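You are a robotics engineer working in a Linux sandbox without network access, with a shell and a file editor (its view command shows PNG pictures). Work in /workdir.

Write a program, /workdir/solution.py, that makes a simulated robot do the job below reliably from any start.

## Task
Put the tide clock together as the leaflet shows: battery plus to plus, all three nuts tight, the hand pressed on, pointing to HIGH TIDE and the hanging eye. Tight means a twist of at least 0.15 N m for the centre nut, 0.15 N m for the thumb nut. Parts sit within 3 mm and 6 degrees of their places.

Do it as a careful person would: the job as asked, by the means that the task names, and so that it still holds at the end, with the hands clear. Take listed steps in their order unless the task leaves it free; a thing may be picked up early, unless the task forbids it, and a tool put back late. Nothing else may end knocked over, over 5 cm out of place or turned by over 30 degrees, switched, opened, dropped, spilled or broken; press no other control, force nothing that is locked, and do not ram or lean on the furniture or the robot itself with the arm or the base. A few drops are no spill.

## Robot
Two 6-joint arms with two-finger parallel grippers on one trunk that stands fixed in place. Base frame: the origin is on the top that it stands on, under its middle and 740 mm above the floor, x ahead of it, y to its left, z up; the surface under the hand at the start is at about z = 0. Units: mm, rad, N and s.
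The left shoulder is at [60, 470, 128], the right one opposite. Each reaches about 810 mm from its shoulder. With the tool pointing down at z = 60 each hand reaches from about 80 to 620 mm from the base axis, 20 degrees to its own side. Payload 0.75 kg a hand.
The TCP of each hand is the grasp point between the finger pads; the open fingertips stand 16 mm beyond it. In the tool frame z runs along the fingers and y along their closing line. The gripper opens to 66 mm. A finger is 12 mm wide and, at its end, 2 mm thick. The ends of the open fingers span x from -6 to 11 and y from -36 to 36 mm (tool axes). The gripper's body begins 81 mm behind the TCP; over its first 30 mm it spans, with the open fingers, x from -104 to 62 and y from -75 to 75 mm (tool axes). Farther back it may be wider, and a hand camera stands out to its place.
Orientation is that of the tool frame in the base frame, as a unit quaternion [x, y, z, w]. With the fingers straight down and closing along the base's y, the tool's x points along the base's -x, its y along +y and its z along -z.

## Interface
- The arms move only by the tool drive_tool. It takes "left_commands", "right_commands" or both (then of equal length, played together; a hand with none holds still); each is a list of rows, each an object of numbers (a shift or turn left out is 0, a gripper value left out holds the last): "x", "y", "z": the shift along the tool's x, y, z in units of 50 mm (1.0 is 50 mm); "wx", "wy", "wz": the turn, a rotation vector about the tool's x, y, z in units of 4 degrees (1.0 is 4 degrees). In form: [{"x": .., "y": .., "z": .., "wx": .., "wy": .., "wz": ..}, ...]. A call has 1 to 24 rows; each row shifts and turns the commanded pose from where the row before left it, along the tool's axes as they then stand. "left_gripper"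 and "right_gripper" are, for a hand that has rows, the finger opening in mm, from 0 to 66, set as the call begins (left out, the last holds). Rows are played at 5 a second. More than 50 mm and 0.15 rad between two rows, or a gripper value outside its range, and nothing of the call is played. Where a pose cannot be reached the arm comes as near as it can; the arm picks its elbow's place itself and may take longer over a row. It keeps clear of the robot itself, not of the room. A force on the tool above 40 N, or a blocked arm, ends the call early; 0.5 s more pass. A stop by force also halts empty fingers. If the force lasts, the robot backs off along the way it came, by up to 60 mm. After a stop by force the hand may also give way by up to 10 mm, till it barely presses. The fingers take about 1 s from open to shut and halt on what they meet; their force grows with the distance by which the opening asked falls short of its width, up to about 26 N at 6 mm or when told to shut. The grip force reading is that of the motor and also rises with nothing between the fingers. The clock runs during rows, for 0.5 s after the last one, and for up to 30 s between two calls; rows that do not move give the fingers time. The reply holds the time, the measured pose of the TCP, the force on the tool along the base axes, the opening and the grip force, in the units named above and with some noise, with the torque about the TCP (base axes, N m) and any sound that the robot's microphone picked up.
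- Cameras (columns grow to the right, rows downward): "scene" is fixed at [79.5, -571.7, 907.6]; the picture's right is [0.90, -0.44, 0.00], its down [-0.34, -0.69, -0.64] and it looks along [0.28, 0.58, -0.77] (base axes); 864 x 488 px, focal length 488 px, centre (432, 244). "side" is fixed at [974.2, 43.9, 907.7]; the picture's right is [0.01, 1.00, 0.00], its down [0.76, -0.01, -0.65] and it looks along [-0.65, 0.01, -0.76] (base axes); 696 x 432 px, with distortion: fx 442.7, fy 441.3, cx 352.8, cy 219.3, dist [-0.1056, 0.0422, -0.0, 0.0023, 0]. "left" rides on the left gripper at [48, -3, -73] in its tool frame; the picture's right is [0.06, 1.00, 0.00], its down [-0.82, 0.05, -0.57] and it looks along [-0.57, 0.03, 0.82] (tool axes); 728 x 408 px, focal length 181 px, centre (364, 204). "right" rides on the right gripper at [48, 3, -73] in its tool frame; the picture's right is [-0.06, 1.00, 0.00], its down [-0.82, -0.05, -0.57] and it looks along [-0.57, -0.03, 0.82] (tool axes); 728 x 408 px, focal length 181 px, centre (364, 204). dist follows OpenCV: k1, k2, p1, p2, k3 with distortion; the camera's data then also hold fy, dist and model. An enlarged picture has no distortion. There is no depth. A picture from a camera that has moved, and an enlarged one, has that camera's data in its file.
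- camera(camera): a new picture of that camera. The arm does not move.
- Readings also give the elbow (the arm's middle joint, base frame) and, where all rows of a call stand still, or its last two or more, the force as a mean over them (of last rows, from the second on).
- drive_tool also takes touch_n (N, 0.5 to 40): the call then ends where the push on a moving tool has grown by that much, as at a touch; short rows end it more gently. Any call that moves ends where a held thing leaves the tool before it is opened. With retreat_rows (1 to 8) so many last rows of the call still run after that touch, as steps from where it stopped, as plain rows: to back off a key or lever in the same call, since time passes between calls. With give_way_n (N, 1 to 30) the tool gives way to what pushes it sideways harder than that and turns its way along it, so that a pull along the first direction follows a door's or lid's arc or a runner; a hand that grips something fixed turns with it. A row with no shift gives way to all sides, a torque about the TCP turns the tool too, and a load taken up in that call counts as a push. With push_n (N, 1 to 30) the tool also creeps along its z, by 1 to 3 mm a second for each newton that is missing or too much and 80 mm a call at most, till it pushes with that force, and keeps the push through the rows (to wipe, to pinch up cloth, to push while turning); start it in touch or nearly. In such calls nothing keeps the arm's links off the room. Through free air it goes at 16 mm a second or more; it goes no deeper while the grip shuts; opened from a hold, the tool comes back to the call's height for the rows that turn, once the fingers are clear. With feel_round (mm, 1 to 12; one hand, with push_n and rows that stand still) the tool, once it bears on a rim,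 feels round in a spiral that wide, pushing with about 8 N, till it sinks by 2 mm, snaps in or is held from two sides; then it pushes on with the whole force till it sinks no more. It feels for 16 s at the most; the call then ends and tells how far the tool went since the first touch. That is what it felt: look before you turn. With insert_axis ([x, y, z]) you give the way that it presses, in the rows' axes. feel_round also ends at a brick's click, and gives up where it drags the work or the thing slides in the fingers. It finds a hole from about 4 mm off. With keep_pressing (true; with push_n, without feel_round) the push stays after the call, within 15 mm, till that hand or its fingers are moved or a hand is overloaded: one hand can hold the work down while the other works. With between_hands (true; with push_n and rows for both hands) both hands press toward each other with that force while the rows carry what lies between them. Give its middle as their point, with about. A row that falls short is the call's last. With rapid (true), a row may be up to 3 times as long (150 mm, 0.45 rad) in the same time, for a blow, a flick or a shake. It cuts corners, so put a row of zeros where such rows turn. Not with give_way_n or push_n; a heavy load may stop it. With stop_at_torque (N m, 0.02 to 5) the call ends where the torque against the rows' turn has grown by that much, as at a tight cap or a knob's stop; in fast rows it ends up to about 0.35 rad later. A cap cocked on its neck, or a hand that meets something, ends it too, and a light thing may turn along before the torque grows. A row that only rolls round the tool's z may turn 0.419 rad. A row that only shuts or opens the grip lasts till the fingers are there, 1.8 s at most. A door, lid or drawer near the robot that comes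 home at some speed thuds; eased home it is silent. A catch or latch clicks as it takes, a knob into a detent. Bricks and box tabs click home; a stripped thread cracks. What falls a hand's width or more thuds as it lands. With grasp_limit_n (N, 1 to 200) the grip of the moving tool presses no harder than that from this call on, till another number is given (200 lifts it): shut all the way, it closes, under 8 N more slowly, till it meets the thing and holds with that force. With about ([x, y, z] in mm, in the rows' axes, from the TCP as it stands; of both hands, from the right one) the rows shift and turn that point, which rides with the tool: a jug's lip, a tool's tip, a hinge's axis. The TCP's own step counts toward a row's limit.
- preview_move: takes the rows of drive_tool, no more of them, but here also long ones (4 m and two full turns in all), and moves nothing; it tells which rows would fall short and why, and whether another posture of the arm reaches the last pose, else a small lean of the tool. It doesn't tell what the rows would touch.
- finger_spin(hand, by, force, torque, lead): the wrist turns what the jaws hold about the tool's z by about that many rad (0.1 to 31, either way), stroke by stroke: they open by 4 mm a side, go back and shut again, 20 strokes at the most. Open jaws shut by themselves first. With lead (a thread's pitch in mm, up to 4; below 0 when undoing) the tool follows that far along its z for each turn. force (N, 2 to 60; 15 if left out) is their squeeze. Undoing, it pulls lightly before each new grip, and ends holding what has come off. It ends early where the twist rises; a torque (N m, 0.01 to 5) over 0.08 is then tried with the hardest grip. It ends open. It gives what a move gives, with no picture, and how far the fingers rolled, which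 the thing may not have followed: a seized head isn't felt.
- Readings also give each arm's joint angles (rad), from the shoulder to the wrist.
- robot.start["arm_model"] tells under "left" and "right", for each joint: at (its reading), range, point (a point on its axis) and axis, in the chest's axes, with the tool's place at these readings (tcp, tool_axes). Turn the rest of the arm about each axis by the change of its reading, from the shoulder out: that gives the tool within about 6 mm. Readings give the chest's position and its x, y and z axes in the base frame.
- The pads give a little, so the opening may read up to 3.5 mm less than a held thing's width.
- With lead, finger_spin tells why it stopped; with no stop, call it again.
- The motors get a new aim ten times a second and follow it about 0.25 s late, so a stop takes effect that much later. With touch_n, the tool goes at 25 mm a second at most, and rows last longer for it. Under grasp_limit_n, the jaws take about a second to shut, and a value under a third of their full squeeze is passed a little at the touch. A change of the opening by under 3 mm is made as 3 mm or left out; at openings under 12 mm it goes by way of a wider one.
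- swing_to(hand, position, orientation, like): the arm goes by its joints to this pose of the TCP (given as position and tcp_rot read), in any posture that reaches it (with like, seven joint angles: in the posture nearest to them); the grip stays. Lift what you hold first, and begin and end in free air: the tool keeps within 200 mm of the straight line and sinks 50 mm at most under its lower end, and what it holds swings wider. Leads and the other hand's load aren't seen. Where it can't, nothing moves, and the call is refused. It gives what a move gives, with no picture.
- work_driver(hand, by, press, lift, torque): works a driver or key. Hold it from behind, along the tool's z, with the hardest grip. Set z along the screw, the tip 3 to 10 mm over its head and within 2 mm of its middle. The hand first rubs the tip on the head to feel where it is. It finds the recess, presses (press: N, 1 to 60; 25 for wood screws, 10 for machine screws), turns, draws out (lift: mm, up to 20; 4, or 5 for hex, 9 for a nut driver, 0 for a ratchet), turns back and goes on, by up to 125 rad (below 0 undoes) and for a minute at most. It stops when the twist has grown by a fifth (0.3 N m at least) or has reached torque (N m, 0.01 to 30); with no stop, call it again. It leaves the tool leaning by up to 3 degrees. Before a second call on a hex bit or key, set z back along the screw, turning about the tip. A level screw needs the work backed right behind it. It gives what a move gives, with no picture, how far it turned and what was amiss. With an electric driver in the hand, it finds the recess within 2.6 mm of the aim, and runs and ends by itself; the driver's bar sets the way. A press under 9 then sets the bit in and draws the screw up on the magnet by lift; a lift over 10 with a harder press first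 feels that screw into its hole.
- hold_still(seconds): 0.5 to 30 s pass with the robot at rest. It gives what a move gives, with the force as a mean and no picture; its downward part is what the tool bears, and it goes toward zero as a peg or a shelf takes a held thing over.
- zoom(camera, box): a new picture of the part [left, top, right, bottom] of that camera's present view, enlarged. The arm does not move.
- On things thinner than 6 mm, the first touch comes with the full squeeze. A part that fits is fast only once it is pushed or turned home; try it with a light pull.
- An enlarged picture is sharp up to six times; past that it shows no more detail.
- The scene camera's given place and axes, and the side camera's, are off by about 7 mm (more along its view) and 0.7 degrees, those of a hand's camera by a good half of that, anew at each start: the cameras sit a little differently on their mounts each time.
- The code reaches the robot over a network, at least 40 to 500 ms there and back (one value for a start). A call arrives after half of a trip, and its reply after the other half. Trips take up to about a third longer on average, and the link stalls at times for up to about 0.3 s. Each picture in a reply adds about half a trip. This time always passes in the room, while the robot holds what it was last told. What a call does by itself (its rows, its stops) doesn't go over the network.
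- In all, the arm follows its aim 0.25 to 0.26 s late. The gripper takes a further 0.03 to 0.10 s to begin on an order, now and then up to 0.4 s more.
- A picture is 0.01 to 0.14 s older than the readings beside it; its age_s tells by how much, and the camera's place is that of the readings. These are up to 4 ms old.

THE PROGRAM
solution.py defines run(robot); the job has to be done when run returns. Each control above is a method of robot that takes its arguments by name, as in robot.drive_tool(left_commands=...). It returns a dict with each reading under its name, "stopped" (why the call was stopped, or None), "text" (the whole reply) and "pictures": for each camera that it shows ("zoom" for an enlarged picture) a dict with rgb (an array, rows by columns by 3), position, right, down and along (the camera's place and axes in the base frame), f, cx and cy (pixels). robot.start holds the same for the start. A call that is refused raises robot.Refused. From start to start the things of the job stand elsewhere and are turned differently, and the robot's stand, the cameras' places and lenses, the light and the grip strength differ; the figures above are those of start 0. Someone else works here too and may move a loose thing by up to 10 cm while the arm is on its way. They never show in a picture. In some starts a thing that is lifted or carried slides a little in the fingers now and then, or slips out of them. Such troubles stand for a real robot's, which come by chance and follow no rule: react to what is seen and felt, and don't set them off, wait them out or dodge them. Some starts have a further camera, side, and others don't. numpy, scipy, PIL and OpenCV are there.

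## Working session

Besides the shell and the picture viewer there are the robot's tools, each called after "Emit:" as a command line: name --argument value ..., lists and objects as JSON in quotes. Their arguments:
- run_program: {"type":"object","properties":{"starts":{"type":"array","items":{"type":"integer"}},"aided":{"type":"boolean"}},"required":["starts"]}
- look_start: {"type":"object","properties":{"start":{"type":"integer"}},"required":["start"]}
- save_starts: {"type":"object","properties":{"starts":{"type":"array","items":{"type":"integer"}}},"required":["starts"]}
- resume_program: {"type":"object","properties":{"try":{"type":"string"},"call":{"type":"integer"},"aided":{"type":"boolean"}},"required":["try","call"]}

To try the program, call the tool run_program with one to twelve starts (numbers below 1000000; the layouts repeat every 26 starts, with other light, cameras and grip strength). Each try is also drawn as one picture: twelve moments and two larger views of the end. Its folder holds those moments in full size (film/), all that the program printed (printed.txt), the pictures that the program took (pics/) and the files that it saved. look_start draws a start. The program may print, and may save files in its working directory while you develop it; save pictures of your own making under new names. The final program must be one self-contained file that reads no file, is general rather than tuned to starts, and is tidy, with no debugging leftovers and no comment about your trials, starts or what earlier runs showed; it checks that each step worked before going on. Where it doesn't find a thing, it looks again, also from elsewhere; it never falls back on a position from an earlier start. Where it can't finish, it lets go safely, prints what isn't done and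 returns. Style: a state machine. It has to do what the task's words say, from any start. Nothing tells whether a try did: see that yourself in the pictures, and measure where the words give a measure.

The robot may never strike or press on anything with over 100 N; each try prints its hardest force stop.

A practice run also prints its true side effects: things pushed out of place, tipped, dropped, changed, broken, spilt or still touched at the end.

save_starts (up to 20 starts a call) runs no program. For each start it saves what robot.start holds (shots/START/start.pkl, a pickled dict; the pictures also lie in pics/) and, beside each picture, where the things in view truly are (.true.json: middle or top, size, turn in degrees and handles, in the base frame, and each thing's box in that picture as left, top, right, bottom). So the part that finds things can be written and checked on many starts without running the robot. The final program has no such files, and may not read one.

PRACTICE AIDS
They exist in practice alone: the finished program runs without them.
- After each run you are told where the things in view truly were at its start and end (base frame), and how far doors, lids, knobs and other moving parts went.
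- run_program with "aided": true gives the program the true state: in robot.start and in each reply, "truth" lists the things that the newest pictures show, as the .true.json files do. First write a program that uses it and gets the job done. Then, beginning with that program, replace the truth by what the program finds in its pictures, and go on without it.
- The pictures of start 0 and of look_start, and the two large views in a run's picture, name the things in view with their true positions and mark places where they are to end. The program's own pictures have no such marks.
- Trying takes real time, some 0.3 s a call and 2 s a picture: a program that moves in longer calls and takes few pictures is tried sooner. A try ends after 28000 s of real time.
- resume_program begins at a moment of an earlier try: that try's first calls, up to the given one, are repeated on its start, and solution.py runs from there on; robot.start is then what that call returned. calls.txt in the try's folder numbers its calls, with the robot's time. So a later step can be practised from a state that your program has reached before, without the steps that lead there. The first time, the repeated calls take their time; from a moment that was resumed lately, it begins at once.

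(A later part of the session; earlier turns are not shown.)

```bash
cd /workdir; cat src/a_geometry.py src/b_vision.py
```

```text
"""Put the tide clock together: battery, movement, dial, centre nut, hand, rim, two thumb nuts.

The hand cameras survey the table, and each arm is calibrated on the clock's back. Then
each part is found by fitting its model to pictures, picked up, watched in the fingers,
put on its seat, and checked there. The state machine is the class Job, at the end.

Units are mm, rad and N; a pose is a 4 x 4 matrix, in the base frame unless said otherwise.
"""

from collections import Counter
from contextlib import suppress
from enum import Enum, auto
from functools import lru_cache
from itertools import product
from operator import itemgetter

import cv2
import numpy as np
from scipy.optimize import least_squares
from scipy.spatial.transform import Rotation

# ---------------------------------------------------------------- geometry

X, Y, Z = np.eye(3)
DEG = np.pi / 180
norm = np.linalg.norm


def unit(v):
    return v / norm(v, axis=-1, keepdims=True)


def ramp(x, a, b):
    return np.clip((x - a) / (b - a), 0, 1)


def turn(rotvec):
    return cv2.Rodrigues(np.array(rotvec, float))[0]


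def rotvec(R):
    return Rotation.from_matrix(R[:3, :3]).as_rotvec()


def pose(R=np.eye(3), p=(0, 0, 0)):
    T = np.eye(4)
    T[:3, :3], T[:3, 3] = R[:3, :3], p
    return T


def shift(x=0, y=0, z=0):
    return pose(p=(x, y, z))


def spin(axis, angle):
    return pose(turn(axis * angle))


def inv(T):
    return pose(T[:3, :3].T, -T[:3, 3] @ T[:3, :3])


def apply(T, points):
    return np.asarray(points, float) @ T[:3, :3].T + T[:3, 3]


def nudge(T, step):
    """T shifted by step[:3] and turned by step[3:], in its own axes."""
    return T @ pose(turn(step[3:]), step[:3])


def between(A, B):
    """The step that nudges A into B."""
    D = inv(A) @ B
    return np.r_[D[:3, 3], rotvec(D)]


def yaw_of(T):
    return np.arctan2(T[1, 0] - T[0, 1], T[0, 0] + T[1, 1])


def tilt_of(T):
    return np.arccos(np.clip(T[2, 2], -1, 1))


def upright(p, yaw=0.0):
    return pose(turn(Z * yaw), p)


def angles(count):
    return np.arange(count) * 2 * np.pi / count


def ring(radius, z, arc=(0, 360), count=16):
    a = np.linspace(*arc, count, endpoint=False) * DEG
    return np.c_[radius * np.cos(a), radius * np.sin(a), 0 * a + z]


def grid(xs, ys, zs):
    return np.array([(x, y, z) for x in xs for y in ys for z in zs], float)


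# -------------------------------------------------------------- kinematics

SHOULDER = {"left": np.array([60.0, 470, 128]), "right": np.array([60.0, -470, 128])}
JOINT_SIGNS = {"left": np.array([-1, 1, 1, -1, 1, -1]), "right": np.ones(6)}
UPPER_ARM, FOREARM, HAND_LENGTH = np.array([59.55, 0, 300]), 300.0, 199.7
JOINT_AXES = (Z, Y, Y, Z, Y, Z)
LINKS = (0 * Z, UPPER_ARM, FOREARM * Z, 0 * Z, 0 * Z, HAND_LENGTH * Z)
JOINT_LOW = np.array([-3.0, -1.75, 0.33, -3.0, -1.78, -3.0])
JOINT_HIGH = np.array([3.0, 1.18, 3.0, 3.0, 2.15, 3.0])
JOINT_STIFFNESS = np.array([150, 400, 550, 70, 140, 22])      # N m per rad
DOWN = spin(Y, np.pi)


def link_frames(side, q):
    """The frame at the far end of each link; the last one is the tool's."""
    T, frames = pose(p=SHOULDER[side]), []
    for axis, link, angle in zip(JOINT_AXES, LINKS, q):
        R = turn(axis * angle)
        T = T @ pose(R, R @ link)
        frames.append(T)
    return frames


def forward(side, q):
    return link_frames(side, q)[-1]


def inverse(side, T):
    """Elbow-up joint angles for a tool pose, or None if it is too far away."""
    wrist = T[:3, 3] - HAND_LENGTH * T[:3, 2] - SHOULDER[side]
    upper, reach = norm(UPPER_ARM), norm(wrist)
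    cosine = (reach ** 2 - upper ** 2 - FOREARM ** 2) / (2 * upper * FOREARM)
    if abs(cosine) >= 1:
        return None
    bend, crank = np.arccos(cosine), np.arctan2(UPPER_ARM[0], UPPER_ARM[2])
    waist = np.arctan2(wrist[1], wrist[0])
    shoulder = (np.arctan2(norm(wrist[:2]), wrist[2]) - crank
                - np.arctan2(FOREARM * np.sin(bend), upper + FOREARM * cosine))
    elbow = bend + crank
    W = (turn(Z * waist) @ turn(Y * (shoulder + elbow))).T @ T[:3, :3]
    return np.array([waist, shoulder, elbow, np.arctan2(W[1, 2], W[0, 2]),
                     np.arccos(np.clip(W[2, 2], -1, 1)), np.arctan2(W[2, 1], -W[2, 0])])


def within_limits(q):
    return q is not None and bool(np.all(q > JOINT_LOW) and np.all(q < JOINT_HIGH))


def jacobian(side, q, point):
    """Speed of a point riding on the tool, and the tool's rate of turn, per joint."""
    frames = link_frames(side, q)
    axes = np.array([T[:3, :3] @ axis for T, axis in zip(frames, JOINT_AXES)])
    pivots = np.array([SHOULDER[side]] + [T[:3, 3] for T in frames[:-1]])
    return np.c_[np.cross(axes, point - pivots), axes].T


# ------------------------------------------------------ fitting shapes to pictures

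class Solid:
    """A convex body that hides edges: half spaces, a round wall, a bore."""

    def __init__(self, planes, centre=(0, 0), radius=None, bore=None):
        self.planes = np.array(planes, float)
        self.centre, self.radius, self.bore = np.array(centre, float), radius, bore

    def distance(self, points):
        d = (points @ self.planes[:, :3].T - self.planes[:, 3]).max(1)
        if self.radius:
            r = norm(points[:, :2] - self.centre, axis=1)
            d = np.maximum(d, np.maximum(r - self.radius, self.bore - r) if self.bore else r - self.radius)
        return d

    def _chord(self, start, way, radius):
        (x, y), (dx, dy) = (start[:, :2] - self.centre).T, way[:, :2].T
        a, b = dx * dx + dy * dy + 1e-12, x * dx + y * dy
        root = np.sqrt(np.maximum(b * b - a * (x * x + y * y - radius ** 2), 0))
        return (-b - root) / a, (-b + root) / a

    def hides(self, points, eye, skin=0.08):
        way, normals = eye - points, self.planes[:, :3]
        room = self.planes[:, 3:] - skin - normals @ points.T
        rate = normals @ way.T
        t = room / np.where(np.abs(rate) < 1e-9, 1e-9, rate)
        enter = np.where(rate <= -1e-9, t, 0).max(0).clip(0)
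        leave = np.where(rate > -1e-9, t, 1).min(0).clip(max=1)
        if self.radius:
            a, b = self._chord(points, way, self.radius - skin)
            enter, leave = np.maximum(enter, a), np.minimum(leave, b)
        hidden = leave > enter
        if self.bore:
            a, b = self._chord(points, way, self.bore + skin)
            hidden &= (enter < a) | (leave > b)
        return hidden


class Shape:
    """The edges of a part as sample points with tangents, its solids, and shapes mounted on it."""

    def __init__(self, spacing):
        self.spacing, self.solids, self.riders, self.loose = spacing, [], [], ()
        self.points, self.tangents = np.zeros((0, 3)), np.zeros((0, 3))
        self.flanks, self.traced = np.zeros((0, 4)), []

    def carry(self, riders, loose=()):
        """Riders that are loose may have shifted: they hide edges, but their own don't count."""
        self.riders, self.loose, self.traced = riders, loose, []

    @property
    def hull(self):
        return np.concatenate([self.points, *(apply(T, shape.hull) for shape, T in self.riders)])

    def _steps(self, length):
        n = max(2, int(length / self.spacing))
        return (np.arange(n) + 0.5) / n

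    def _add(self, points, tangents):
        self.points = np.r_[self.points, points]
        self.tangents = np.r_[self.tangents, tangents]

    def line(self, a, b):
        a, b = np.array(a, float), np.array(b, float)
        t = self._steps(norm(b - a))
        self._add(a + np.outer(t, b - a), np.tile(unit(b - a), (len(t), 1)))

    def outline(self, corners, z):
        for a, b in zip(corners, corners[1:]):
            self.line((*a, z), (*b, z))

    def rectangle(self, x0, x1, y0, y1, z):
        self.outline([(x0, y0), (x1, y0), (x1, y1), (x0, y1), (x0, y0)], z)

    def circle(self, radius, z, centre=(0, 0), arc=(0, 2 * np.pi)):
        a = arc[0] + (arc[1] - arc[0]) * self._steps(radius * (arc[1] - arc[0]))
        c, s = np.cos(a), np.sin(a)
        self._add(np.c_[centre[0] + radius * c, centre[1] + radius * s, 0 * a + z],
                  np.c_[-s, c, 0 * a])

    def flank(self, radius, z0, z1, centre=(0, 0)):
        """The two outlines of an upright cylinder, which follow the viewer."""
        z = z0 + (z1 - z0) * self._steps(z1 - z0)
        for r in (radius, -radius):
            self.flanks = np.r_[self.flanks, np.c_[np.tile(centre, (len(z), 1)), z, 0 * z + r]]

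    def cylinder(self, radius, z0, z1, centre=(0, 0), bore=None):
        self.solids.append(Solid([(0, 0, 1, z1), (0, 0, -1, -z0)], centre, radius, bore))

    def drum(self, radius, z0, z1, centre=(0, 0)):
        """A cylinder with all its edges."""
        self.cylinder(radius, z0, z1, centre)
        self.flank(radius, z0, z1, centre)
        for z in (z0, z1):
            self.circle(radius, z, centre)

    def box(self, x0, x1, y0, y1, z0, z1):
        self.solids.append(Solid(np.c_[np.r_[np.eye(3), -np.eye(3)], [x1, y1, z1, -x0, -y0, -z0]]))

    def prism(self, corners, z0, z1):
        """A plate with all its level edges; the corners go counter-clockwise."""
        corners = np.array([*corners, corners[0]], float)
        normals = unit(np.diff(corners, axis=0)[:, ::-1] * [1, -1])
        sides = [(*normal, 0, normal @ corner) for normal, corner in zip(normals, corners)]
        self.solids.append(Solid([(0, 0, 1, z1), (0, 0, -1, -z0), *sides]))
        for z in (z0, z1):
            self.outline(corners, z)

    def distance(self, points):
        return np.min([solid.distance(points) for solid in self.solids]
                      + [shape.distance(apply(inv(T), points)) for shape, T in self.riders], axis=0)

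    def hides(self, points, eye, skin=0.08, but=None):
        hidden = np.zeros(len(points), bool)
        for solid in self.solids:
            hidden |= solid.hides(points, eye, skin)
        for i, (shape, T) in enumerate(self.riders):
            if i != but:
                hidden |= shape.hides(apply(inv(T), points), apply(inv(T), eye), min(skin, -0.7))
        return hidden

    def seen_from(self, eye):
        """The points and tangents of the edges that an eye can see."""
        for earlier, edges in self.traced:
            if norm(eye - earlier) < 0.025 * norm(eye):
                return edges
        self.traced = [(eye, self._trace(eye))] + self.traced[:20]
        return self.traced[0][1]

    def _trace(self, eye):
        axis, r = self.flanks[:, :3], self.flanks[:, 3:]
        way = (eye - axis) * [1, 1, 0]
        sine = np.clip(r / (norm(way, axis=1, keepdims=True) + 1e-9), -1, 1)
        way = unit(way + 1e-9 * X)
        rims = axis + r * (way * sine + np.cross(Z, way) * np.sqrt(1 - sine ** 2))
        rims = rims[np.abs(sine[:, 0]) < 0.8]
        points = np.r_[self.points, rims]
        tangents = np.r_[self.tangents, np.tile(Z, (len(rims), 1))]
        shown = ~self.hides(points, eye)
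        points, tangents = points[shown], tangents[shown]
        for i, (shape, T) in enumerate(self.riders):
            if shape in self.loose:
                continue
            edges, along = shape.seen_from(apply(inv(T), eye))
            shown = ~self.hides(apply(T, edges), eye, but=i)
            points, tangents = np.r_[points, apply(T, edges)[shown]], np.r_[tangents, along[shown] @ T[:3, :3].T]
        return points, tangents


class View:
    """A picture, the pose of its camera, and the things that stand in its way."""

    def __init__(self, picture):
        self.rgb = np.ascontiguousarray(picture["rgb"], np.uint8)
        axes = np.array([picture[k] for k in ("right", "down", "along")], float).T
        self.T = pose(Rotation.from_matrix(axes).as_matrix(), picture["position"])
        self.f = float(picture["f"])
        self.centre = np.array([picture["cx"], picture["cy"]], float) - 0.5
        self.size = np.array(self.rgb.shape[1::-1])
        self.smooth, self.screens = None, []

    def develop(self, gains):
        self.smooth = cv2.GaussianBlur(np.minimum(self.rgb * np.float32(gains), 255), (0, 0), 0.8)

    def project(self, points):
        c = apply(inv(self.T), points)
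        return self.f * c[..., :2] / np.maximum(c[..., 2:], 1e-3) + self.centre

    def ray(self, pixels):
        d = (np.asarray(pixels, float) - self.centre) / self.f
        return unit(d @ self.T[:3, :2].T + self.T[:3, 2])

    def on_level(self, pixels, z):
        d = self.ray(pixels)
        return self.T[:3, 3] + d * (z - self.T[2, 3]) / np.minimum(d[..., 2:], -1e-3)

    def shows(self, points, border=3):
        uv = self.project(points)
        shown = np.all((uv > border) & (uv < self.size - 1 - border), axis=1)
        for shape, T, margin in self.screens:
            local = inv(T)
            shown &= ~shape.hides(apply(local, points), apply(local, self.T[:3, 3]), -margin)
        return shown

    def sample(self, pixels):
        grid = np.asarray(pixels, np.float32)
        flat = cv2.remap(self.smooth, grid.reshape(len(grid), -1, 2), None, cv2.INTER_LINEAR,
                         borderMode=cv2.BORDER_REPLICATE)
        return flat.reshape(*grid.shape[:-1], 3)

    def edge_strength(self, pixels, normals, reach):
        """Contrast across the model's edge, at each pixel step along its normals."""
        along = normals[:, ::-1] * [1, -1]
        steps = np.arange(-reach - 2, reach + 3)[None, :, None, None]
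        lanes = np.array([-1.5, 0, 1.5])[None, None, :, None]
        strip = self.sample(pixels[:, None, None] + steps * normals[:, None, None]
                            + lanes * along[:, None, None])
        mean = strip.mean(2)
        across = norm(mean[:, 2:] - mean[:, :-2], axis=2) / 2
        askew = norm(strip[:, 1:-1, 2] - strip[:, 1:-1, 0], axis=2) / 3
        return across, askew


class Fit:
    """A fitted pose and how firmly the picture holds it.

    Of the model's edge points it tells how many were found, their share of all,
    and their `balance`, which is low if only those of one direction were found.
    """

    def __init__(self, T, information=np.zeros((6, 6)), count=0, share=0.0, balance=0.0):
        self.T, self.information, self.count, self.share, self.balance = T, information, count, share, balance


def spread(mm, degrees):
    """Information matrix of a pose known to so many mm and degrees, in its own axes."""
    return np.diag(np.r_[np.ones(3) * mm, np.ones(3) * degrees * DEG] ** -2.0)


def match_edges(view, shape, T, reach_mm):
    """For each visible model point, the picture's three best edges across it."""
    points, tangents = shape.seen_from(apply(inv(T), view.T[:3, 3]))
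    shown = view.shows(apply(T, points))
    points, tangents = points[shown], tangents[shown]
    if len(points) < 8:
        return None
    uv = view.project(apply(T, points))
    normals = unit(view.project(apply(T, points + 0.01 * tangents)) - uv + 1e-12)[:, ::-1] * [1, -1]
    scale = view.f / np.median(apply(inv(view.T) @ T, points)[:, 2])
    reach = int(np.clip(reach_mm * scale, 3, 60))
    strength, askew = view.edge_strength(uv, normals, reach)
    before, here, after = strength[:, :-2], strength[:, 1:-1], strength[:, 2:]
    peak = (here >= before) & (here > after) & (here > 1.2) & (askew[:, 1:-1] < 0.5 * here + 0.3)
    offsets = np.arange(-reach, reach + 1) + (before - after) / (2 * (before - 2 * here + after) - 1e-6)
    order = np.argsort(-here * peak, axis=1)[:, :3]
    power = np.take_along_axis(here * peak, order, 1)
    offsets = np.where(power > 0, np.take_along_axis(offsets, order, 1), 0)
    weights = np.sqrt(power / (power[:, :1] + 1e-6)) * power / (power + 3)
    return points, normals, (uv * normals).sum(1)[:, None] + offsets, weights, scale


def pixel_rates(view, T, points, normals):
    """How far each edge point moves across itself for a nudge of the part."""
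    local = inv(view.T) @ T
    c = apply(local, points)
    g = np.c_[normals, -(normals * c[:, :2]).sum(1) / c[:, 2]] * view.f / c[:, 2:] @ local[:3, :3]
    return np.c_[g, np.cross(points, g)]


def balance(normals, found):
    """How evenly the edges found in one picture cover all directions, from 0 to 1."""
    scatter = normals[found].T @ normals[found] / max(found.sum(), 1)
    expected = (normals.T @ normals + np.eye(2)) / len(normals)
    evenness = np.linalg.eigvals(np.linalg.solve(expected, scatter)).real.min()
    return ramp(evenness, 0.3, 0.8) * ramp(np.linalg.eigvalsh(scatter)[0], 0.03, 0.08)


def fit(views, shape, guess, prior, reach=3.0, expected=None):
    """Pull a shape onto the edges in the views, narrowing the search from `reach` mm."""
    T, expected = guess, guess if expected is None else expected
    for stage in np.geomspace(reach, 0.3, 2 + int(1.6 * np.log2(reach / 0.3))):
        matches = [(v, *m) for v in views if (m := match_edges(v, shape, T, stage))]
        if not matches:
            return Fit(guess)
        for _ in range(4):
            rates, misses, trust, hits = [], [], [], []
            for view, points, normals, places, weights, scale in matches:
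                gaps = places - (view.project(apply(T, points)) * normals).sum(1)[:, None]
                width = max(0.4 * stage * scale, 0.7)
                votes = weights / (1 + (gaps / width) ** 2) ** 2
                best = np.arange(len(gaps)), votes.argmax(1)
                rates.append(pixel_rates(view, T, points, normals))
                misses.append(gaps[best])
                trust.append(votes[best] / (2 * width) ** 2)
                hits.append((weights[best] > 0.15) & (np.abs(gaps[best]) < 1.5 * width))
            J, r, w, found = (np.concatenate(a) for a in (rates, misses, trust, hits))
            information = J.T @ (J * w[:, None])
            T = nudge(T, np.linalg.solve(information + prior, J.T @ (w * r) + prior @ between(T, expected)))
    return Fit(T, information, int(found.sum()), found.mean(),
               max(balance(match[2], hit) for match, hit in zip(matches, hits)))
```

```bash
cd /workdir; cat src/c_shapes.py src/d_parts.py
```

```text
# ------------------------------------------------------------------ shapes
# Each part's origin is under its middle (or its spindle); x points to the
# hanging eye once it is mounted. The battery's z runs to its plus end.

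EYE_X, STUD_Y = 89.0, 69.0
STUD_TOP, POST_TOP, BACK_TOP, BOARD_TOP = 70.0, 48.0, 18.0, 8.0


def back_shape():
    s = Shape(3)
    s.circle(80, BACK_TOP)
    s.cylinder(80, 0, BACK_TOP)
    s.spacing = 1.5
    s.circle(11, 7, (EYE_X, 0), (-2, 2))
    s.cylinder(11, 0, 7, (EYE_X, 0))
    for half in (22.4, 25.4):
        for z in (BACK_TOP, 23):
            s.rectangle(9 - half, 9 + half, -half, half, z)
    s.box(-35, -23, -25.4, 25.4, 0, 22)
    for way in (1, -1):
        wall, clip, contact = (sorted(way * np.array(span)) for span in ((22.4, 25.4), (15, 21), (25.4, 28.6)))
        s.box(9 + wall[0], 9 + wall[1], -25.4, 25.4, 0, 23)
        s.box(-16.4, 34.4, *wall, 0, 23)
        post = (0, way * STUD_Y)
        s.drum(6, BACK_TOP, POST_TOP, post)
        s.flank(2.9, POST_TOP, STUD_TOP - 2, post)
        s.cylinder(2.9, 0, STUD_TOP - 1, post)
        s.circle(1.95, STUD_TOP, post)
        for z in (BACK_TOP, 22):
            s.line((-29 + way * 6, -14, z), (-29 + way * 6, 14, z))
        for x in (-39.3, -21.8):
            s.box(x, x + 3.1, *clip, 0, 29.2)
            for y in clip:
                s.line((x, y, 29.2), (x + 3.1, y, 29.2))
        for z in (BACK_TOP, 29.2):
            s.line((-39.3, clip[0], z), (-39.3, clip[1], z))
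        s.box(-35, -23, *contact, 0, 30.8)
        for y, z in ((28.6, BACK_TOP), (28.6, 30.8), (25.4, 22)):
            s.line((-35, way * y, z), (-23, way * y, z))
    return s


def battery_shape():
    s = Shape(1)
    s.drum(7, -25, 25)
    s.circle(7, 11.45)
    return s


def movement_shape():
    s = Shape(1.5)
    corners = [(-13, -22), (31, -22), (31, 22), (-13, 22)]
    s.prism(corners, 0, 19.5)
    for corner in corners:
        s.line((*corner, 0), (*corner, 19.5))
    s.spacing = 0.8
    for radius, z0, z1, ridge in ((3.76, 24.5, 38, 30), (2.78, 39.5, 43, 43), (1.6, 43, 49, 49)):
        s.flank(radius, z0, z1)
        s.cylinder(radius, 0, z1)
        s.circle(radius, ridge)
    return s


def dial_shape():
    s = Shape(3)
    for radius in (49, 45.75, 32.2):
        s.circle(radius, 3.2)
    s.cylinder(49, 0, 3.2)
    s.spacing = 0.8
    s.drum(10.5, 3.2, 11)
    s.circle(4.25, 11)
    s.outline([(45.7, 6.8), (32.1, 0), (45.7, -6.8), (45.7, 6.8)], 3.2)
    return s


def nut_shape(radius, height, bore):
    """A knurled drum with a conical, countersunk underside."""
    s, foot, waist = Shape(0.8), bore + 1.2, 3
    slope = waist / (radius - foot)
    s.circle(radius, height)
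    s.cylinder(radius - 0.2, waist, height)
    s.solids.append(Solid([(0, 0, 1, waist), *((*normal, slope * foot) for normal in ring(slope, -1, count=8))],
                          radius=radius - 0.2, bore=foot))
    s.spacing = 0.45
    for r, z in ((bore, height), (bore, 1.2), (foot, 0)):
        s.circle(r, z)
    s.spacing = 1.8
    s.flank(radius - 0.1, waist, height)
    s.circle(radius + 0.25, waist)
    return s


def hand_shape():
    s = Shape(0.8)
    s.drum(7, 0, 9.8)
    s.prism([(6, -3.87), (39.9, -0.66), (39.9, 0.66), (6, 3.87)], 0.3, 1.75)
    s.prism([(-15.95, -4.92), (-6, -3.17), (-6, 3.17), (-15.95, 4.92)], 0.3, 1.75)
    return s


def rim_shape():
    s = Shape(3)
    for radius, z in ((50.9, 38), (50.9, 0.8), (54, 0.8)):
        s.circle(radius, z)
    s.cylinder(54, 0.8, 38, bore=50.9)
    s.cylinder(54.6, 37, 38, bore=50.9)
    for way in (1, -1):
        angle, ear = way * np.pi / 2, (0, way * STUD_Y)
        s.spacing = 3
        s.circle(54.6, 38, arc=(angle + 0.2, angle + np.pi - 0.2))
        s.spacing = 1
        s.circle(3.4, 38, ear)
        s.cylinder(10.05, 30.3, 38, ear, 3.4)
        s.box(-8.85, 8.85, *sorted((way * 52, way * 64)), 30.3, 38)
        for z in (30.3, 38):
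            s.circle(10.05, z, ear, (angle - 2.1, angle + 2.1))
            for x in (-8.85, 8.85):
                s.line((x, way * 55, z), (x, way * 62, z))
    return s


def finger_shape(opening):
    """Both fingers in the tool's frame: wedges that widen from their tips."""
    s = Shape(0.7)
    for way in (1, -1):
        y = opening / 2
        s.line((8.55, way * y, 16), (-1.7, way * y, 16))
        s.line((-1.7, way * y, 16), (-6.47, way * (y + 0.33), -9))
        s.line((8.55, way * (y + 1), 16), (13.7, way * (y + 11.5), -9))
        s.solids.append(Solid([(0, 0, 1, 16), (0, -way, 0, -y), (0, way, 0.42, y + 7.7),
                               (1, 0, 0.21, 11.9), (-1, 0, 0.19, 4.7)]))
        s.box(-15, 40, *sorted((way * (y + 6), way * (y + 35))), -90, -52)
    s.box(-104, 20, -75, 75, -120, -70)
    return s


def leaflet_shape():
    """The leaning sheet and the room behind it, from the middle of its lower edge."""
    s = Shape(8)
    s.line((0, -210, 0), (0, 210, 0))
    s.spacing = 1
    for y in (-210, 210):
        s.line((0, y, 0), (12, y, 20))
    s.solids.append(Solid([(-0.866, 0, 0.5, 0), (1, 0, 0, 175), (0, 1, 0, 210), (0, -1, 0, 210), (0, 0, 1, 265)]))
    return s


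def board_shape():
    s = Shape(8)
    s.box(-130, 130, -135, 135, -10, BOARD_TOP)
    for border in (0, 8):
        s.rectangle(border - 130, 130 - border, border - 135, 135 - border, BOARD_TOP)
    return s


def stand_shape():
    """The robot's pole and the feet of its arms."""
    s = Shape(8)
    s.cylinder(24, 0, 1000)
    s.cylinder(46, 0, 55)
    for shoulder in SHOULDER.values():
        s.cylinder(105, 0, 15, shoulder[:2])
        s.cylinder(78, 0, 190, shoulder[:2])
    return s


@lru_cache
def gripper_points(opening):
    """Points on the gripper's hull in the tool's frame, and the room each should keep."""
    points = [(x, way * (opening / 2 + y), 16 - up)
              for up in (0, 4, 8, 14, 20, 28, 36, 46, 58, 72, 86) for way in (1, -1)
              for x in np.linspace(-6 - 0.15 * up, 9 + 0.21 * up + max(up - 58, 0) / 2, 4)
              for y in np.linspace(0, 2 + 0.42 * up, 2 + up // 25)]
    points += [(x, y, z) for x in np.linspace(-104, 62, 7) for y in np.linspace(-75, 75, 7)
               for z in (-81, -140) if z == -81 or abs(y) == 75 or x in (-104, 62)]
    points = np.array(points)
    return points, np.minimum(0.1 * (16 - points[:, 2]), 10)


# ------------------------------------------------------------------- parts

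def pointing_down(p, yaw=0.0, lean=0.0):
    """A tool pose; the camera looks along `yaw`, and `lean` raises the fingers that way."""
    return upright(p, yaw) @ DOWN @ spin(Y, -lean)


class Thing:
    """Something on the table. Its pose T is None while it is unknown or in a hand."""

    def __init__(self, name, shape, extent, T=None):
        self.name, self.shape, self.extent, self.T = name, shape, extent, T


class Grasp:
    """The tool's pose in the part's frame, and the width that the fingers close on."""

    def __init__(self, T, width, lean=0.0):
        self.T, self.width, self.lean, self.cost = T, width, lean, 5 * abs(lean)


def pinch(point, yaw, lean, width, rest=np.eye(4), ahead=2.0):
    """The grasp with the fingertips at a point of the part, `ahead` mm off the wrist's axis."""
    tips = pointing_down(np.add(point, 5 * abs(np.sin(lean)) * Z), yaw, lean)
    return Grasp(rest @ tips @ shift(-ahead, 0, -16), width, lean)


class Part(Thing):
    """A thing that can be recognised: by its edges, and by patches of colour.

    `face` is the middle of the side seen from above, `level` its usual height over the
    table. `attitudes` are the usual ways for it to lie, `tumbles` those after a fall; then
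    it is turned back by one of its `holds`: a point, the axis to pinch along, and the width.
    On the way to one of its `seats` it is steered by its `guides`: so many mm over the
    seat it has its `entry`, is stuck if still above its `perch`, and meets its `thread`.
    A part that has to be pressed home takes the push on its `crown`.
    """

    def __init__(self, name, shape, extent, face, level, attitudes, patches, grasps=(), seats=(), entry=0.0,
                 guides=ring(1, 0, count=2), perch=3.8, crown=None, pitch=0.0, thread=0.0,
                 core=(0, 0, 0), tumbles=(), holds=()):
        super().__init__(name, shape, extent)
        self.face, self.core, self.level, self.flat = np.array(face, float), np.array(core, float), level, attitudes[0]
        self.patches, self.grasps, self.seats, self.entry, self.guides = patches, grasps, seats, entry, guides
        self.perch, self.crown, self.pitch, self.thread, self.is_nut = perch, crown, pitch, thread, pitch > 0
        self.holds, self.guises = holds, [[attitude @ shift(*-self.face) for attitude in attitudes]]
        if tumbles:
            poses = [tumble @ shift(*-self.core) for tumble in tumbles]
            self.guises.append([shift(z=BOARD_TOP / 2 - level - self.lowest(T)) @ T for T in poses])
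        self.as_taken = self.in_hand = self.seat = None
        self.fast = self.mounted = False
        self.failed_grasps, self.failed_twists = [], 0

    @property
    def spot(self):
        return apply(self.T, self.face)

    @property
    def width(self):
        """Where it is held for mounting."""
        return self.grasps[0].width

    def fallen(self, T):
        return len(self.guises) > 1 and tilt_of(T) > 65 * DEG

    def patches_at(self, T):
        """Of a fallen part, only the colour of its core counts."""
        core = self.core + grid(*[(-3, 3)] * 3)
        return [(name, core) for name, _ in self.patches[:2]] if self.fallen(T) else self.patches

    def lowest(self, T):
        return apply(T, self.shape.points)[:, 2].min()

    def lying(self, spot, yaw, attitude=None):
        """The part's pose when it touches the ground at a spot; flat, unless told otherwise."""
        T = (self.flat if attitude is None else attitude) @ shift(*-self.face)
        return upright(spot - min(self.lowest(T), T[2, 3]) * Z, yaw) @ T

    def at_rest(self, T):
        """A fitted pose cleared of its noise: the roll of a lying cylinder, a slight tilt."""
        flat = self.flat
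        if abs(flat[2, 2]) < 0.5:
            T = max((T @ spin(Z, a) for a in angles(180)), key=lambda U: (U @ inv(flat))[2, 2])
        if tilt_of(T @ inv(flat)) > 5 * DEG:
            return T
        return upright(apply(T, self.face), yaw_of(T @ inv(flat))) @ flat @ shift(*-self.face)


LEANS = np.radians([0, 10, -10, 20, -20, 32, -32])
FLAT = [spin(Z, a) for a in angles(36)]
MOVEMENT_TOP = BACK_TOP + 20
PIN_TOP = BACK_TOP + 50


def tipped(count, *turns):
    """Attitudes tipped about these axes by so many degrees, each facing `count` ways."""
    return [spin(Z, a) @ spin(axis, degrees * DEG) for axis, degrees in turns for a in angles(count)]


def make_board():
    def border(out):
        return np.r_[grid([-130 - out, 130 + out], range(-120, 121, 40), [BOARD_TOP]),
                     grid(range(-120, 121, 40), [-135 - out, 135 + out], [BOARD_TOP])]

    return Part("board", board_shape(), 190, (0, 0, BOARD_TOP), BOARD_TOP, [spin(Z, a) for a in angles(120)[:60]],
                [("-table", border(-14)), ("table", border(9))])


def make_leaflet():
    along = range(-195, 196, 30)
    return Part("leaflet", leaflet_shape(), 380, (0, 0, 0), 0, [spin(Z, a * DEG) for a in range(-30, 31, 2)],
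                [("-table", grid([12, 30], along, [0])), ("table", grid([-8], along, [0])),
                 *(("table", grid([0, 10, 20], [y], [0])) for y in (-236, 236))])


def make_back():
    return Part("back", back_shape(), 105, (0, 0, BACK_TOP), BACK_TOP, FLAT,
                [("wood", ring(73, BACK_TOP)), ("-wood", ring(98, BACK_TOP)), ("-table", ring(8, 7) + EYE_X * X)])


def make_battery():
    rest = spin(Y, -np.pi / 2)
    return Part("battery", battery_shape(), 27, (0, 0, 0), 12, [T @ inv(rest) for T in FLAT],
                [("blue", grid([0], [-3, 3], range(-21, 8, 7))), ("red", grid([0], [-3, 3], [16, 21]))],
                [pinch((x, 0, -4), yaw, lean, 14, rest) for x in (0, -18, 18) for yaw in angles(2) for lean in LEANS]
                + [pinch((0, 0, -4), yaw + np.pi / 2, lean, 51, rest) for yaw in angles(2) for lean in 1.3 * LEANS[1:]],
                [upright((-29, 0, 29), -np.pi / 2) @ inv(rest)], 10, grid([0], [0], [-18, 18]), perch=8.5, crown=7)


def make_movement():
    return Part("movement", movement_shape(), 52, (9, 0, 19.5), 25, FLAT,
                [*((name, grid([-8, 9, 26], [-17, 17], [19.5])) for name in ("dark", "-wood")),
                 *(("grey", ring(18.5, 19.5, (a, a + 90), 4) + 9 * X) for a in range(0, 360, 90)),
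                 ("warm", ring(2.5, 33, count=8))],
                [pinch((9, 0, 9.5), yaw, lean, 44) for yaw in angles(4) for lean in LEANS],
                [shift(z=BACK_TOP)], 5, ring(22, 0, count=4) + 9 * X, core=(9, 0, 10),
                tumbles=tipped(24, (X, 90), (X, -90), (Y, 90), (Y, -90), (Y, 135)),
                holds=[((9, 0, 10), axis, 44) for axis in (X, Y)])


def make_dial():
    return Part("dial", dial_shape(), 51, (0, 0, 3.2), 21, FLAT,
                [("blue", np.r_[ring(36, 3.2, (20, 85), 6), ring(36, 3.2, (-20, -85), 6)]),
                 ("warm", ring(36, 3.2, (100, 270))), ("light", ring(17, 3.2)), ("red", grid([40, 43], [0], [3.2]))],
                [pinch((0, 0, 5), yaw + np.pi / 8, lean, 19.8) for yaw in angles(8) for lean in LEANS],
                [shift(z=MOVEMENT_TOP)], PIN_TOP - MOVEMENT_TOP)


def make_nut(name, radius, height, bore, tint, place, tip, pitch):
    return Part(name, nut_shape(radius, height, bore), 19, (0, 0, height), height + 4,
                [np.eye(4)] + tipped(8, (Y, 24), (Y, 45)),
                [(tint, ring(8, height)), ("-table", ring(8, height))],
                [pinch((0, 0, 3.5), yaw, lean, 2 * radius, ahead=1) for yaw in angles(24) for lean in LEANS],
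                [upright(place, a) for a in angles(24)], tip - place[2], perch=12.8, pitch=pitch, thread=6.7,
                core=(0, 0, height / 2 + 0.5), tumbles=[DOWN] + tipped(36, (Y, 90)) + tipped(8, (Y, 145)),
                holds=[((0, 0, height / 2 + 0.5), axis, 2 * radius) for axis in ring(1, 0, (0, 180), 4)]
                + [((0, 0, height / 2), Z, height)])


def make_hand():
    return Part("hand", hand_shape(), 41, (0, 0, 1.8), 7, [spin(Z, a) for a in angles(48)],
                [("red", grid([-13, 12, 17, 22, 27], [0], [1.8])), ("red", ring(3, 5, count=6)),
                 ("-red", grid([17, 22, 27], [-7, 7], [1.8])), ("-blue", ring(13, 1.8))],
                [pinch((0, 0, 2.5), yaw, lean, 14) for yaw in angles(2) for lean in LEANS],
                [shift(z=61)], PIN_TOP - 61, perch=5.5, crown=11,
                core=(0, 0, 6), tumbles=tipped(36, (X, 180), (X, 90), (X, -90)),
                holds=[((0, 0, 9.5), X, 14), ((12, 0, 1), X, 56), ((0, 0, 5), Z, 10.4)])


def make_works(movement, dial):
    """The movement once the dial is fast on it: it is known by the dial, and held by the nut."""
    on_top = shift(z=MOVEMENT_TOP - BACK_TOP)
    return Part(movement.name, movement.shape, dial.extent, apply(on_top, dial.face), 27, FLAT,
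                [(name, apply(on_top, patch)) for name, patch in dial.patches],
                [pinch((0, 0, 33), yaw, lean, 21.9) for yaw in angles(2) for lean in LEANS],
                movement.seats, movement.entry, movement.guides)


def make_rim():
    walls = [a + half for a in np.radians([0, 25, -25, 50, -50]) for half in angles(2)]
    return Part("rim", rim_shape(), 88, (0, 0, 38), 45, FLAT[:18],
                [("brass", ring(52.7, 38, count=24)), ("warm", grid([-6, 6], [-72, -62, 62, 72], [38])),
                 ("-brass", ring(15, 38))],
                [pinch((52.7 * np.cos(a), 52.7 * np.sin(a), 26), a + np.pi / 2 + half, lean, 3.5)
                 for a in walls for half in angles(2) for lean in LEANS],
                [upright(BACK_TOP * Z, a) for a in angles(2)], STUD_TOP - POST_TOP,
                grid([0], [-STUD_Y, STUD_Y], [30]))


def make_parts():
    """The loose parts in the leaflet's order."""
    return [make_battery(), make_movement(), make_dial(),
            make_nut("centre nut", 10.95, 11, 4.33, "grey", (0, 0, MOVEMENT_TOP + 11), PIN_TOP, 1.25),
            make_hand(), make_rim(),
            *(make_nut("thumb nut", 11.47, 13, 3.32, "warm", (0, y, POST_TOP + 8), STUD_TOP, 1.0)
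              for y in (-STUD_Y, STUD_Y))]
```

```bash
cd /workdir; cat src/d_search.py src/f_calib.py
```

```text
# ------------------------------------------------------- recognising things

TABLE_LOW, TABLE_HIGH = np.array([-30, -620]), np.array([700, 740])
LEDGES = (0, 18, 38)        # heights at which a dropped part may lie: the table, the back, the dial
CLEAR = 0.6                 # a fit of this merit leaves no doubt
TABLE_GREEN = np.array([0.93, 1, 0.865])


def tint(name, rgb, level):
    """How well colours, from 0 to 1, answer to a name; `level` is the table's brightness."""
    if name[0] == "-":
        return 1 - tint(name[1:], rgb, level)
    r, g, b = np.moveaxis(np.log(rgb + 8), -1, 0)
    red, yellow, light = r - g, g - b, rgb[..., 1] / level
    return {"table": lambda: ramp(yellow - red, 0.06, 0.13) * ramp(red, 0.06, 0.01) * ramp(light, 1.75, 1.5),
            "grey": lambda: ramp(abs(yellow - red), 0.2, 0.1) * ramp(abs(red + yellow - 0.1), 0.4, 0.25),
            "red": lambda: ramp(red - yellow, 0.15, 0.4),
            "blue": lambda: ramp(red + yellow, 0, -0.15),
            "warm": lambda: np.maximum(ramp(red + yellow, 0.22, 0.42) * ramp(yellow, 0.12, 0.24), ramp(r, 5.4, 5.5)),
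            "brass": lambda: np.maximum(ramp(yellow - red, 0.15, 0.3) * ramp(yellow, 0.22, 0.35), ramp(g, 5.4, 5.5)),
            "wood": lambda: ramp(red, 0.17, 0.28) * ramp(abs(yellow - red), 0.3, 0.17),
            "dark": lambda: ramp(light, 1.05, 0.65),
            "light": lambda: ramp(light, 0.85, 1.15)}[name]()


def colour_gains(views):
    """The gains that undo a camera's colour cast, judged by the table's green."""
    rgb = np.concatenate([cv2.blur(view.rgb, (5, 5))[::6, ::6].reshape(-1, 3) for view in views]) + 1.0
    ratios = rgb / rgb[:, 1:2]
    gains = TABLE_GREEN / np.median(np.r_[ratios[(ratios.prod(1) < 0.92) & (rgb[:, 1] > 60)], [TABLE_GREEN]], axis=0)
    return gains / gains.min()


def table_level(view):
    rgb = view.smooth[::6, ::6].reshape(-1, 3)
    green = rgb[tint("table", rgb, 255) > 0.5, 1]
    return np.median(np.r_[green[green > 50], np.full(100, 120.0)])


class TopView:
    """A view redrawn as seen from above, true to scale at one height. Rows run along x."""

    def __init__(self, view, level, cell, low=None, high=None):
        if low is None:
            corners = view.on_level(grid([0, 1], [0, 1], [0])[:, :2] * view.size, level)[:, :2]
            low, high = (np.clip(c, TABLE_LOW, TABLE_HIGH) for c in (corners.min(0), corners.max(0)))
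        self.bounds = low, high
        x, y = np.meshgrid(*(np.arange(a, b + cell, cell) for a, b in zip(low, high)), indexing="ij")
        self.points = np.dstack([x, y, 0 * x + level])
        pixels = view.project(self.points).astype(np.float32)
        blur = 0.4 * cell * view.f / max(view.T[2, 3] - level, 60)
        source = cv2.GaussianBlur(view.smooth, (0, 0), blur) if blur > 0.8 else view.smooth
        self.rgb = cv2.remap(source, pixels, None, cv2.INTER_LINEAR, borderMode=cv2.BORDER_REPLICATE)
        u, v = np.meshgrid(*(np.arange(0, n, 8) for n in view.size))
        clear = view.shows(view.on_level(np.c_[u.ravel(), v.ravel()], level), border=-1).reshape(u.shape)
        self.shown = cv2.remap(clear.astype(np.float32), pixels / 8, None, cv2.INTER_LINEAR) > 0.99

    def edges(self, directions=8):
        """For each direction across an edge, how clearly such an edge passes near each cell."""
        gx, gy = (cv2.Sobel(self.rgb, cv2.CV_32F, *order, scale=1 / 8) for order in ((0, 1), (1, 0)))
        xx, yy, xy = ((a * b).sum(2) for a, b in ((gx, gx), (gy, gy), (gx, gy)))
        power = xx + yy + 1e-6
        clear = self.shown * power / (power + 12)
        return [cv2.dilate(clear * ramp(((xx - yy) * np.cos(a) + 2 * xy * np.sin(a)) / power, 0.55, 0.9),
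                           np.ones((2, 2))) for a in angles(directions)]


class Canvas(TopView):
    """A top view split into layers, of edges and of a part's colours, to try the part's poses on."""

    def __init__(self, view, part, level, cell, *bounds):
        super().__init__(view, level, cell, *bounds)
        self.part, self.cell, self.eye, self.pad = part, cell, view.T[:3, 3], int(part.extent * 1.3 / cell) + 2
        self.middle, brightness = view.on_level(view.size / 2, level), table_level(view)
        layers = self.edges() + [np.where(self.shown, tint(name, self.rgb, brightness), 0.25)
                                 for name, _ in part.patches]
        self.layers = np.pad(np.array(layers, np.float32), [(0, 0)] + 2 * [(self.pad, self.pad)])

    def probes(self, T):
        """Groups of the part's points, each point after the number of the layer that should show it."""
        part, eye = self.part, self.eye - self.middle
        points, tangents = part.shape.seen_from(apply(inv(T), eye))
        points, tangents = apply(T, points), tangents @ T[:3, :3].T
        near = np.flatnonzero(np.abs(points[:, 2]) < (60 if part.is_nut or part.fallen(T) else 6))
        some = near[np.linspace(0, len(near) - 1, 48).astype(int)]
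        sight = eye - points[some]
        along = tangents[some] - sight * tangents[some, 2:] / sight[:, 2:]
        direction = np.round(np.arctan2(along[:, 0], -along[:, 1]) * 8 / np.pi) % 8
        return [np.c_[direction, points[some]],
                *(np.c_[np.full(len(p), 8 + i), apply(T, p)] for i, (_, p) in enumerate(part.patches_at(T)))]

    def scores(self, blocks, groups):
        """How well the probes match at each cell; the cells of a block share their perspective."""
        sight = self.eye - self.points[tuple(blocks[:, blocks.shape[1] // 2].T)][:, None]
        strides, score = np.array(self.layers.strides) // 4, 1
        for group in groups:
            p = group[:, 1:]
            seen = (p - (sight - p) * p[:, 2:] / (sight - p)[..., 2:])[..., :2]
            cells = np.round(seen / self.cell).clip(-self.pad, self.pad).astype(int) + self.pad
            offsets = group[:, 0].astype(int) * strides[0] + cells @ strides[1:]
            score = score * (self.layers.take((blocks @ strides[1:])[..., None] + offsets[:, None]).mean(2) + 0.1)
        return score

    def blocks(self, centres, count, step):
        around = step * (np.argwhere(np.ones((count, count))) - count // 2)
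        return np.clip(centres[:, None] + around, 0, np.array(self.shown.shape) - 1)

    def tiles(self, count, step):
        """Blocks that cover all that is shown, and any gaps in it that are smaller than the part."""
        size, cover = count * step, cv2.morphologyEx(np.uint8(self.shown), cv2.MORPH_CLOSE, np.ones((self.pad,) * 2))
        return self.blocks(size * np.argwhere(cover[::size, ::size]), count, step)

    def promising(self, poses):
        """Blocks around the places that best match a blend of all the poses."""
        rng, tiles = np.random.default_rng(0), self.tiles(3, 2)
        blend = [rng.choice(np.concatenate(group), 64) for group in zip(*map(self.probes, poses))]
        rough = np.zeros(self.shown.shape, np.float32)
        rough[tuple(tiles.T)] = self.scores(tiles, blend).T
        peaks = np.argwhere((rough > 0) & (rough == cv2.dilate(rough, np.ones((9, 9)))))
        return self.blocks(peaks[np.argsort(-rough[tuple(peaks.T)])[:40]], 9, 1)


def likely_poses(views, part, count, guise=0, lift=0.0):
    """Where the part's outline and colours match best in all views at once: (score, [poses]) for each place."""
    poses, level = part.guises[guise], part.level + lift
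    cell = part.extent / 22 if guise and len(views) > 1 else max(1.25, part.extent / (25 if guise else 60))
    first = Canvas(views[0], part, level, cell)
    canvases = [first] + [Canvas(view, part, level, cell, *first.bounds) for view in views[1:]]
    blocks = first.tiles(9, 1) if first.shown.sum() < 12000 * len(views) else first.promising(poses)
    table = np.prod([[canvas.scores(blocks, canvas.probes(T)).ravel() for T in poses] for canvas in canvases], axis=0)
    places, found = blocks.reshape(-1, 2), []
    while len(found) < count and table.size and table.max() > 0:
        near = norm(places - places[table.max(0).argmax()], axis=1) < 8
        ranks = np.argsort(-table[:, near].max(1))[:5]
        spots = first.points[tuple(places[near][table[ranks][:, near].argmax(1)].T)]
        found.append((table.max(), [shift(*p) @ poses[i] for i, p in zip(ranks, spots)]))
        table[:, near] = 0
    return found


def colour_match(views, part, T):
    """How well the part's patches show their colours, from 0 to 1."""
    marks = []
    for name, patch in part.patches_at(T):
        points = apply(T, patch)
        seen = [tint(name, v.sample(v.project(points)), table_level(v))[v.shows(points)] for v in views]
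        marks.append((np.concatenate(seen).sum() + 0.25) / (sum(map(len, seen)) + 0.5))
    return np.prod(ramp(np.array(marks), -0.15, 0.6))


def jittered(T, mm, degrees, count=6):
    """T and some poses around it, for a fit to start from."""
    steps = np.random.default_rng(int(10 * mm)).normal(size=(count, 6)) * np.repeat([mm, degrees * DEG], 3)
    return [T] + [nudge(T, step) for step in steps]


def merit(views, part, found):
    """How well edges and colours bear a fit out. Nuts mirror their surroundings: close up, edges decide."""
    if not found.count:
        return 0.0
    tested, colours = found.count / found.share, colour_match(views, part, found.T)
    edges = found.count / (tested + 15) * (found.balance if part.grasps else 1)
    if len(views) == 1:
        return edges * colours
    facing = sum(len(part.shape.seen_from(apply(inv(found.T), view.T[:3, 3]))[0]) for view in views)
    plausible = ramp(tested / min(facing, 600), 0.2, 0.5) * ramp(part.lowest(found.T), -7, -3)
    return plausible * edges * (0.9 + 0.1 * colours if part.is_nut else colours)


def best_fit(views, part, guesses, prior=spread(8, 12)):
    """The merit of the best fit from any of the guesses, and its pose."""
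    fits = [fit(views, part.shape, guess, prior, max(4, part.extent / 12)) for guess in guesses]
    return max(((merit(views, part, found), found.T) for found in fits), key=itemgetter(0))


def close_fit(views, part, guess, lifts=(0,)):
    """The part in close views: as it is thought to lie, or else anyhow at one of these heights."""
    def search(guesses, guise, lift):
        places = [place for step in (-4, 0, 4) for place in likely_poses(views, part, 2, guise, lift + step)]
        places.sort(key=itemgetter(0), reverse=True)
        mark, T = best_fit(views, part, guesses + [T for _, poses in places[:3] for T in poses] or [guess])
        for mm, degrees in ((2.5, 6), (1.2, 2)):
            mark, T = best_fit(views, part, jittered(T, mm, degrees))
        return mark, T

    fallen = int(part.fallen(guess))
    lift = part.lowest(guess) - BOARD_TOP / 2 if fallen else apply(guess, part.face)[2] - part.level
    best = search([guess], fallen, max(lift, 0))
    for lift, guise in product(lifts, range(len(part.guises))):
        if best[0] < CLEAR:
            best = max(best, search([], guise, lift), key=itemgetter(0))
    if 0.25 < best[0] < CLEAR + 0.1 and not part.is_nut:
        middle = apply(best[1], part.face)
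        turns = [upright(middle, a) @ shift(*-middle) @ best[1] for a in angles(36)]
        best = max(best, best_fit(views, part, turns), key=itemgetter(0))
    for mm in (4, 2, 1):
        if 0.25 < best[0] < CLEAR + 0.15:
            best = max(best, best_fit(views, part, jittered(best[1], mm, 1.5 * mm, 8)), key=itemgetter(0))
    return best


def candidates(views, part, count=6, lifts=()):
    """Poses at which the views may show the part, the best first, with their marks.

    Given heights to look at, it is also looked for as it may lie after a fall.
    """
    found = []
    for lift, guise in product(lifts, range(len(part.guises))) if lifts else [(0, 0)]:
        places = [(*place, view) for view in views for place in likely_poses([view], part, 4, guise, lift)]
        places.sort(key=itemgetter(0), reverse=True)
        for score, poses, view in places[:count]:
            if score > 0.3 * places[0][0]:
                mark, T = best_fit([view], part, poses, spread(4, 8))
                found.append((mark * score ** 0.25, T))
    found.sort(key=itemgetter(0), reverse=True)
    return [(mark, T) for i, (mark, T) in enumerate(found)
            if all(norm((apply(T, part.face) - apply(U, part.face))[:2]) > 16 for _, U in found[:i])]


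# ------------------------------------------------------------- calibration

class Sighting:
    """A shape's pose in the camera's frame, with weights for a least-squares fit."""

    def __init__(self, view, found):
        self.q, self.T = view.q, inv(view.T) @ found.T
        doubt = np.linalg.inv(found.information + spread(100, 100)) + np.linalg.inv(spread(0.12, 0.05))
        self.weights = np.linalg.cholesky(np.linalg.inv(doubt)).T

    def misses(self, camera, T):
        return self.weights @ between(T, camera @ self.T)


def sight_fingers(arm, rng):
    view = arm.look(apply(arm.tool, [(3, -40, 8), (3, 40, 8)]), 14)
    view.screens = []
    fits = [fit([view], view.fingers, view.tool @ shift(*rng.normal(size=3) * 4), spread(8, 0.4), 5)
            for _ in range(20)]
    found = max(fits, key=lambda f: f.count)
    return Sighting(view, found) if found.share > 0.85 else None


def sight_back(view, back, rng):
    guesses = [back.T] + [T for _, poses in likely_poses([view], back, 1) for T in poses[:3]]
    for mm, degrees in ((0, 0), (3, 2), (8, 4)):
        starts = [nudge(T, rng.normal(size=6) * np.repeat([mm, degrees * DEG], 3)) for T in guesses * (1 + mm // 2)]
        found = max((fit([view], back.shape, T, spread(15, 4), 6) for T in starts), key=lambda f: f.count)
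        found = max((fit([view], back.shape, T, spread(50, 20)) for T in jittered(found.T, 1.5, 1, 3)),
                    key=lambda f: f.count)
        if found.share > 0.78 and found.count > 200:
            return Sighting(view, found)
    return None


def fit_errors(arm, fingers, sightings, back, freedom):
    """Fit the arm's errors so that all its pictures agree on where the back is."""
    def moved(x):
        return back @ upright((freedom * x[0], freedom * x[1], 0), freedom * x[2] / 200)

    def misses(x):
        arm.set_errors(x[3:] * ERROR_SIZES)
        T = moved(x)
        return np.concatenate([x, fingers.misses(arm.mount, np.eye(4)),
                               *(s.misses(arm.tool_at(s.q) @ arm.mount, T) for s in sightings)])

    x = least_squares(misses, np.r_[0, 0, 0, arm.errors / ERROR_SIZES], loss="soft_l1", f_scale=2,
                      max_nfev=15, ftol=1e-4).x
    arm.set_errors(x[3:] * ERROR_SIZES)
    return moved(x)


def calibration_poses(arm, point):
    """Free poses that look at the point, each as unlike the ones before as can be."""
    draws = np.random.default_rng(0).uniform([190, -np.pi, -0.15, -0.25], [330, np.pi, 0.7, 0.25], (400, 4))
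    poses = [T for T in (arm.vantage(point, *draw) for draw in draws)
             if (q := arm.joints_for(T)) is not None and 0.45 < q[4] < 1.85 and abs(q[3]) < 1.2 and q[2] > 0.7
             and T[2, 3] > 125 and arm.clearance(T, OPEN) > 35]
    joints = np.array([arm.joints_for(T) for T in poses]).reshape(-1, 6) * [3, 1.5, 1.5, 1, 1, 0.5]
    gaps = 10 - norm(joints - np.median(joints, axis=0), axis=1)
    for _ in poses:
        best = gaps.argmax()
        gaps = np.minimum(gaps, norm(joints - joints[best], axis=1))
        yield poses[best]
```

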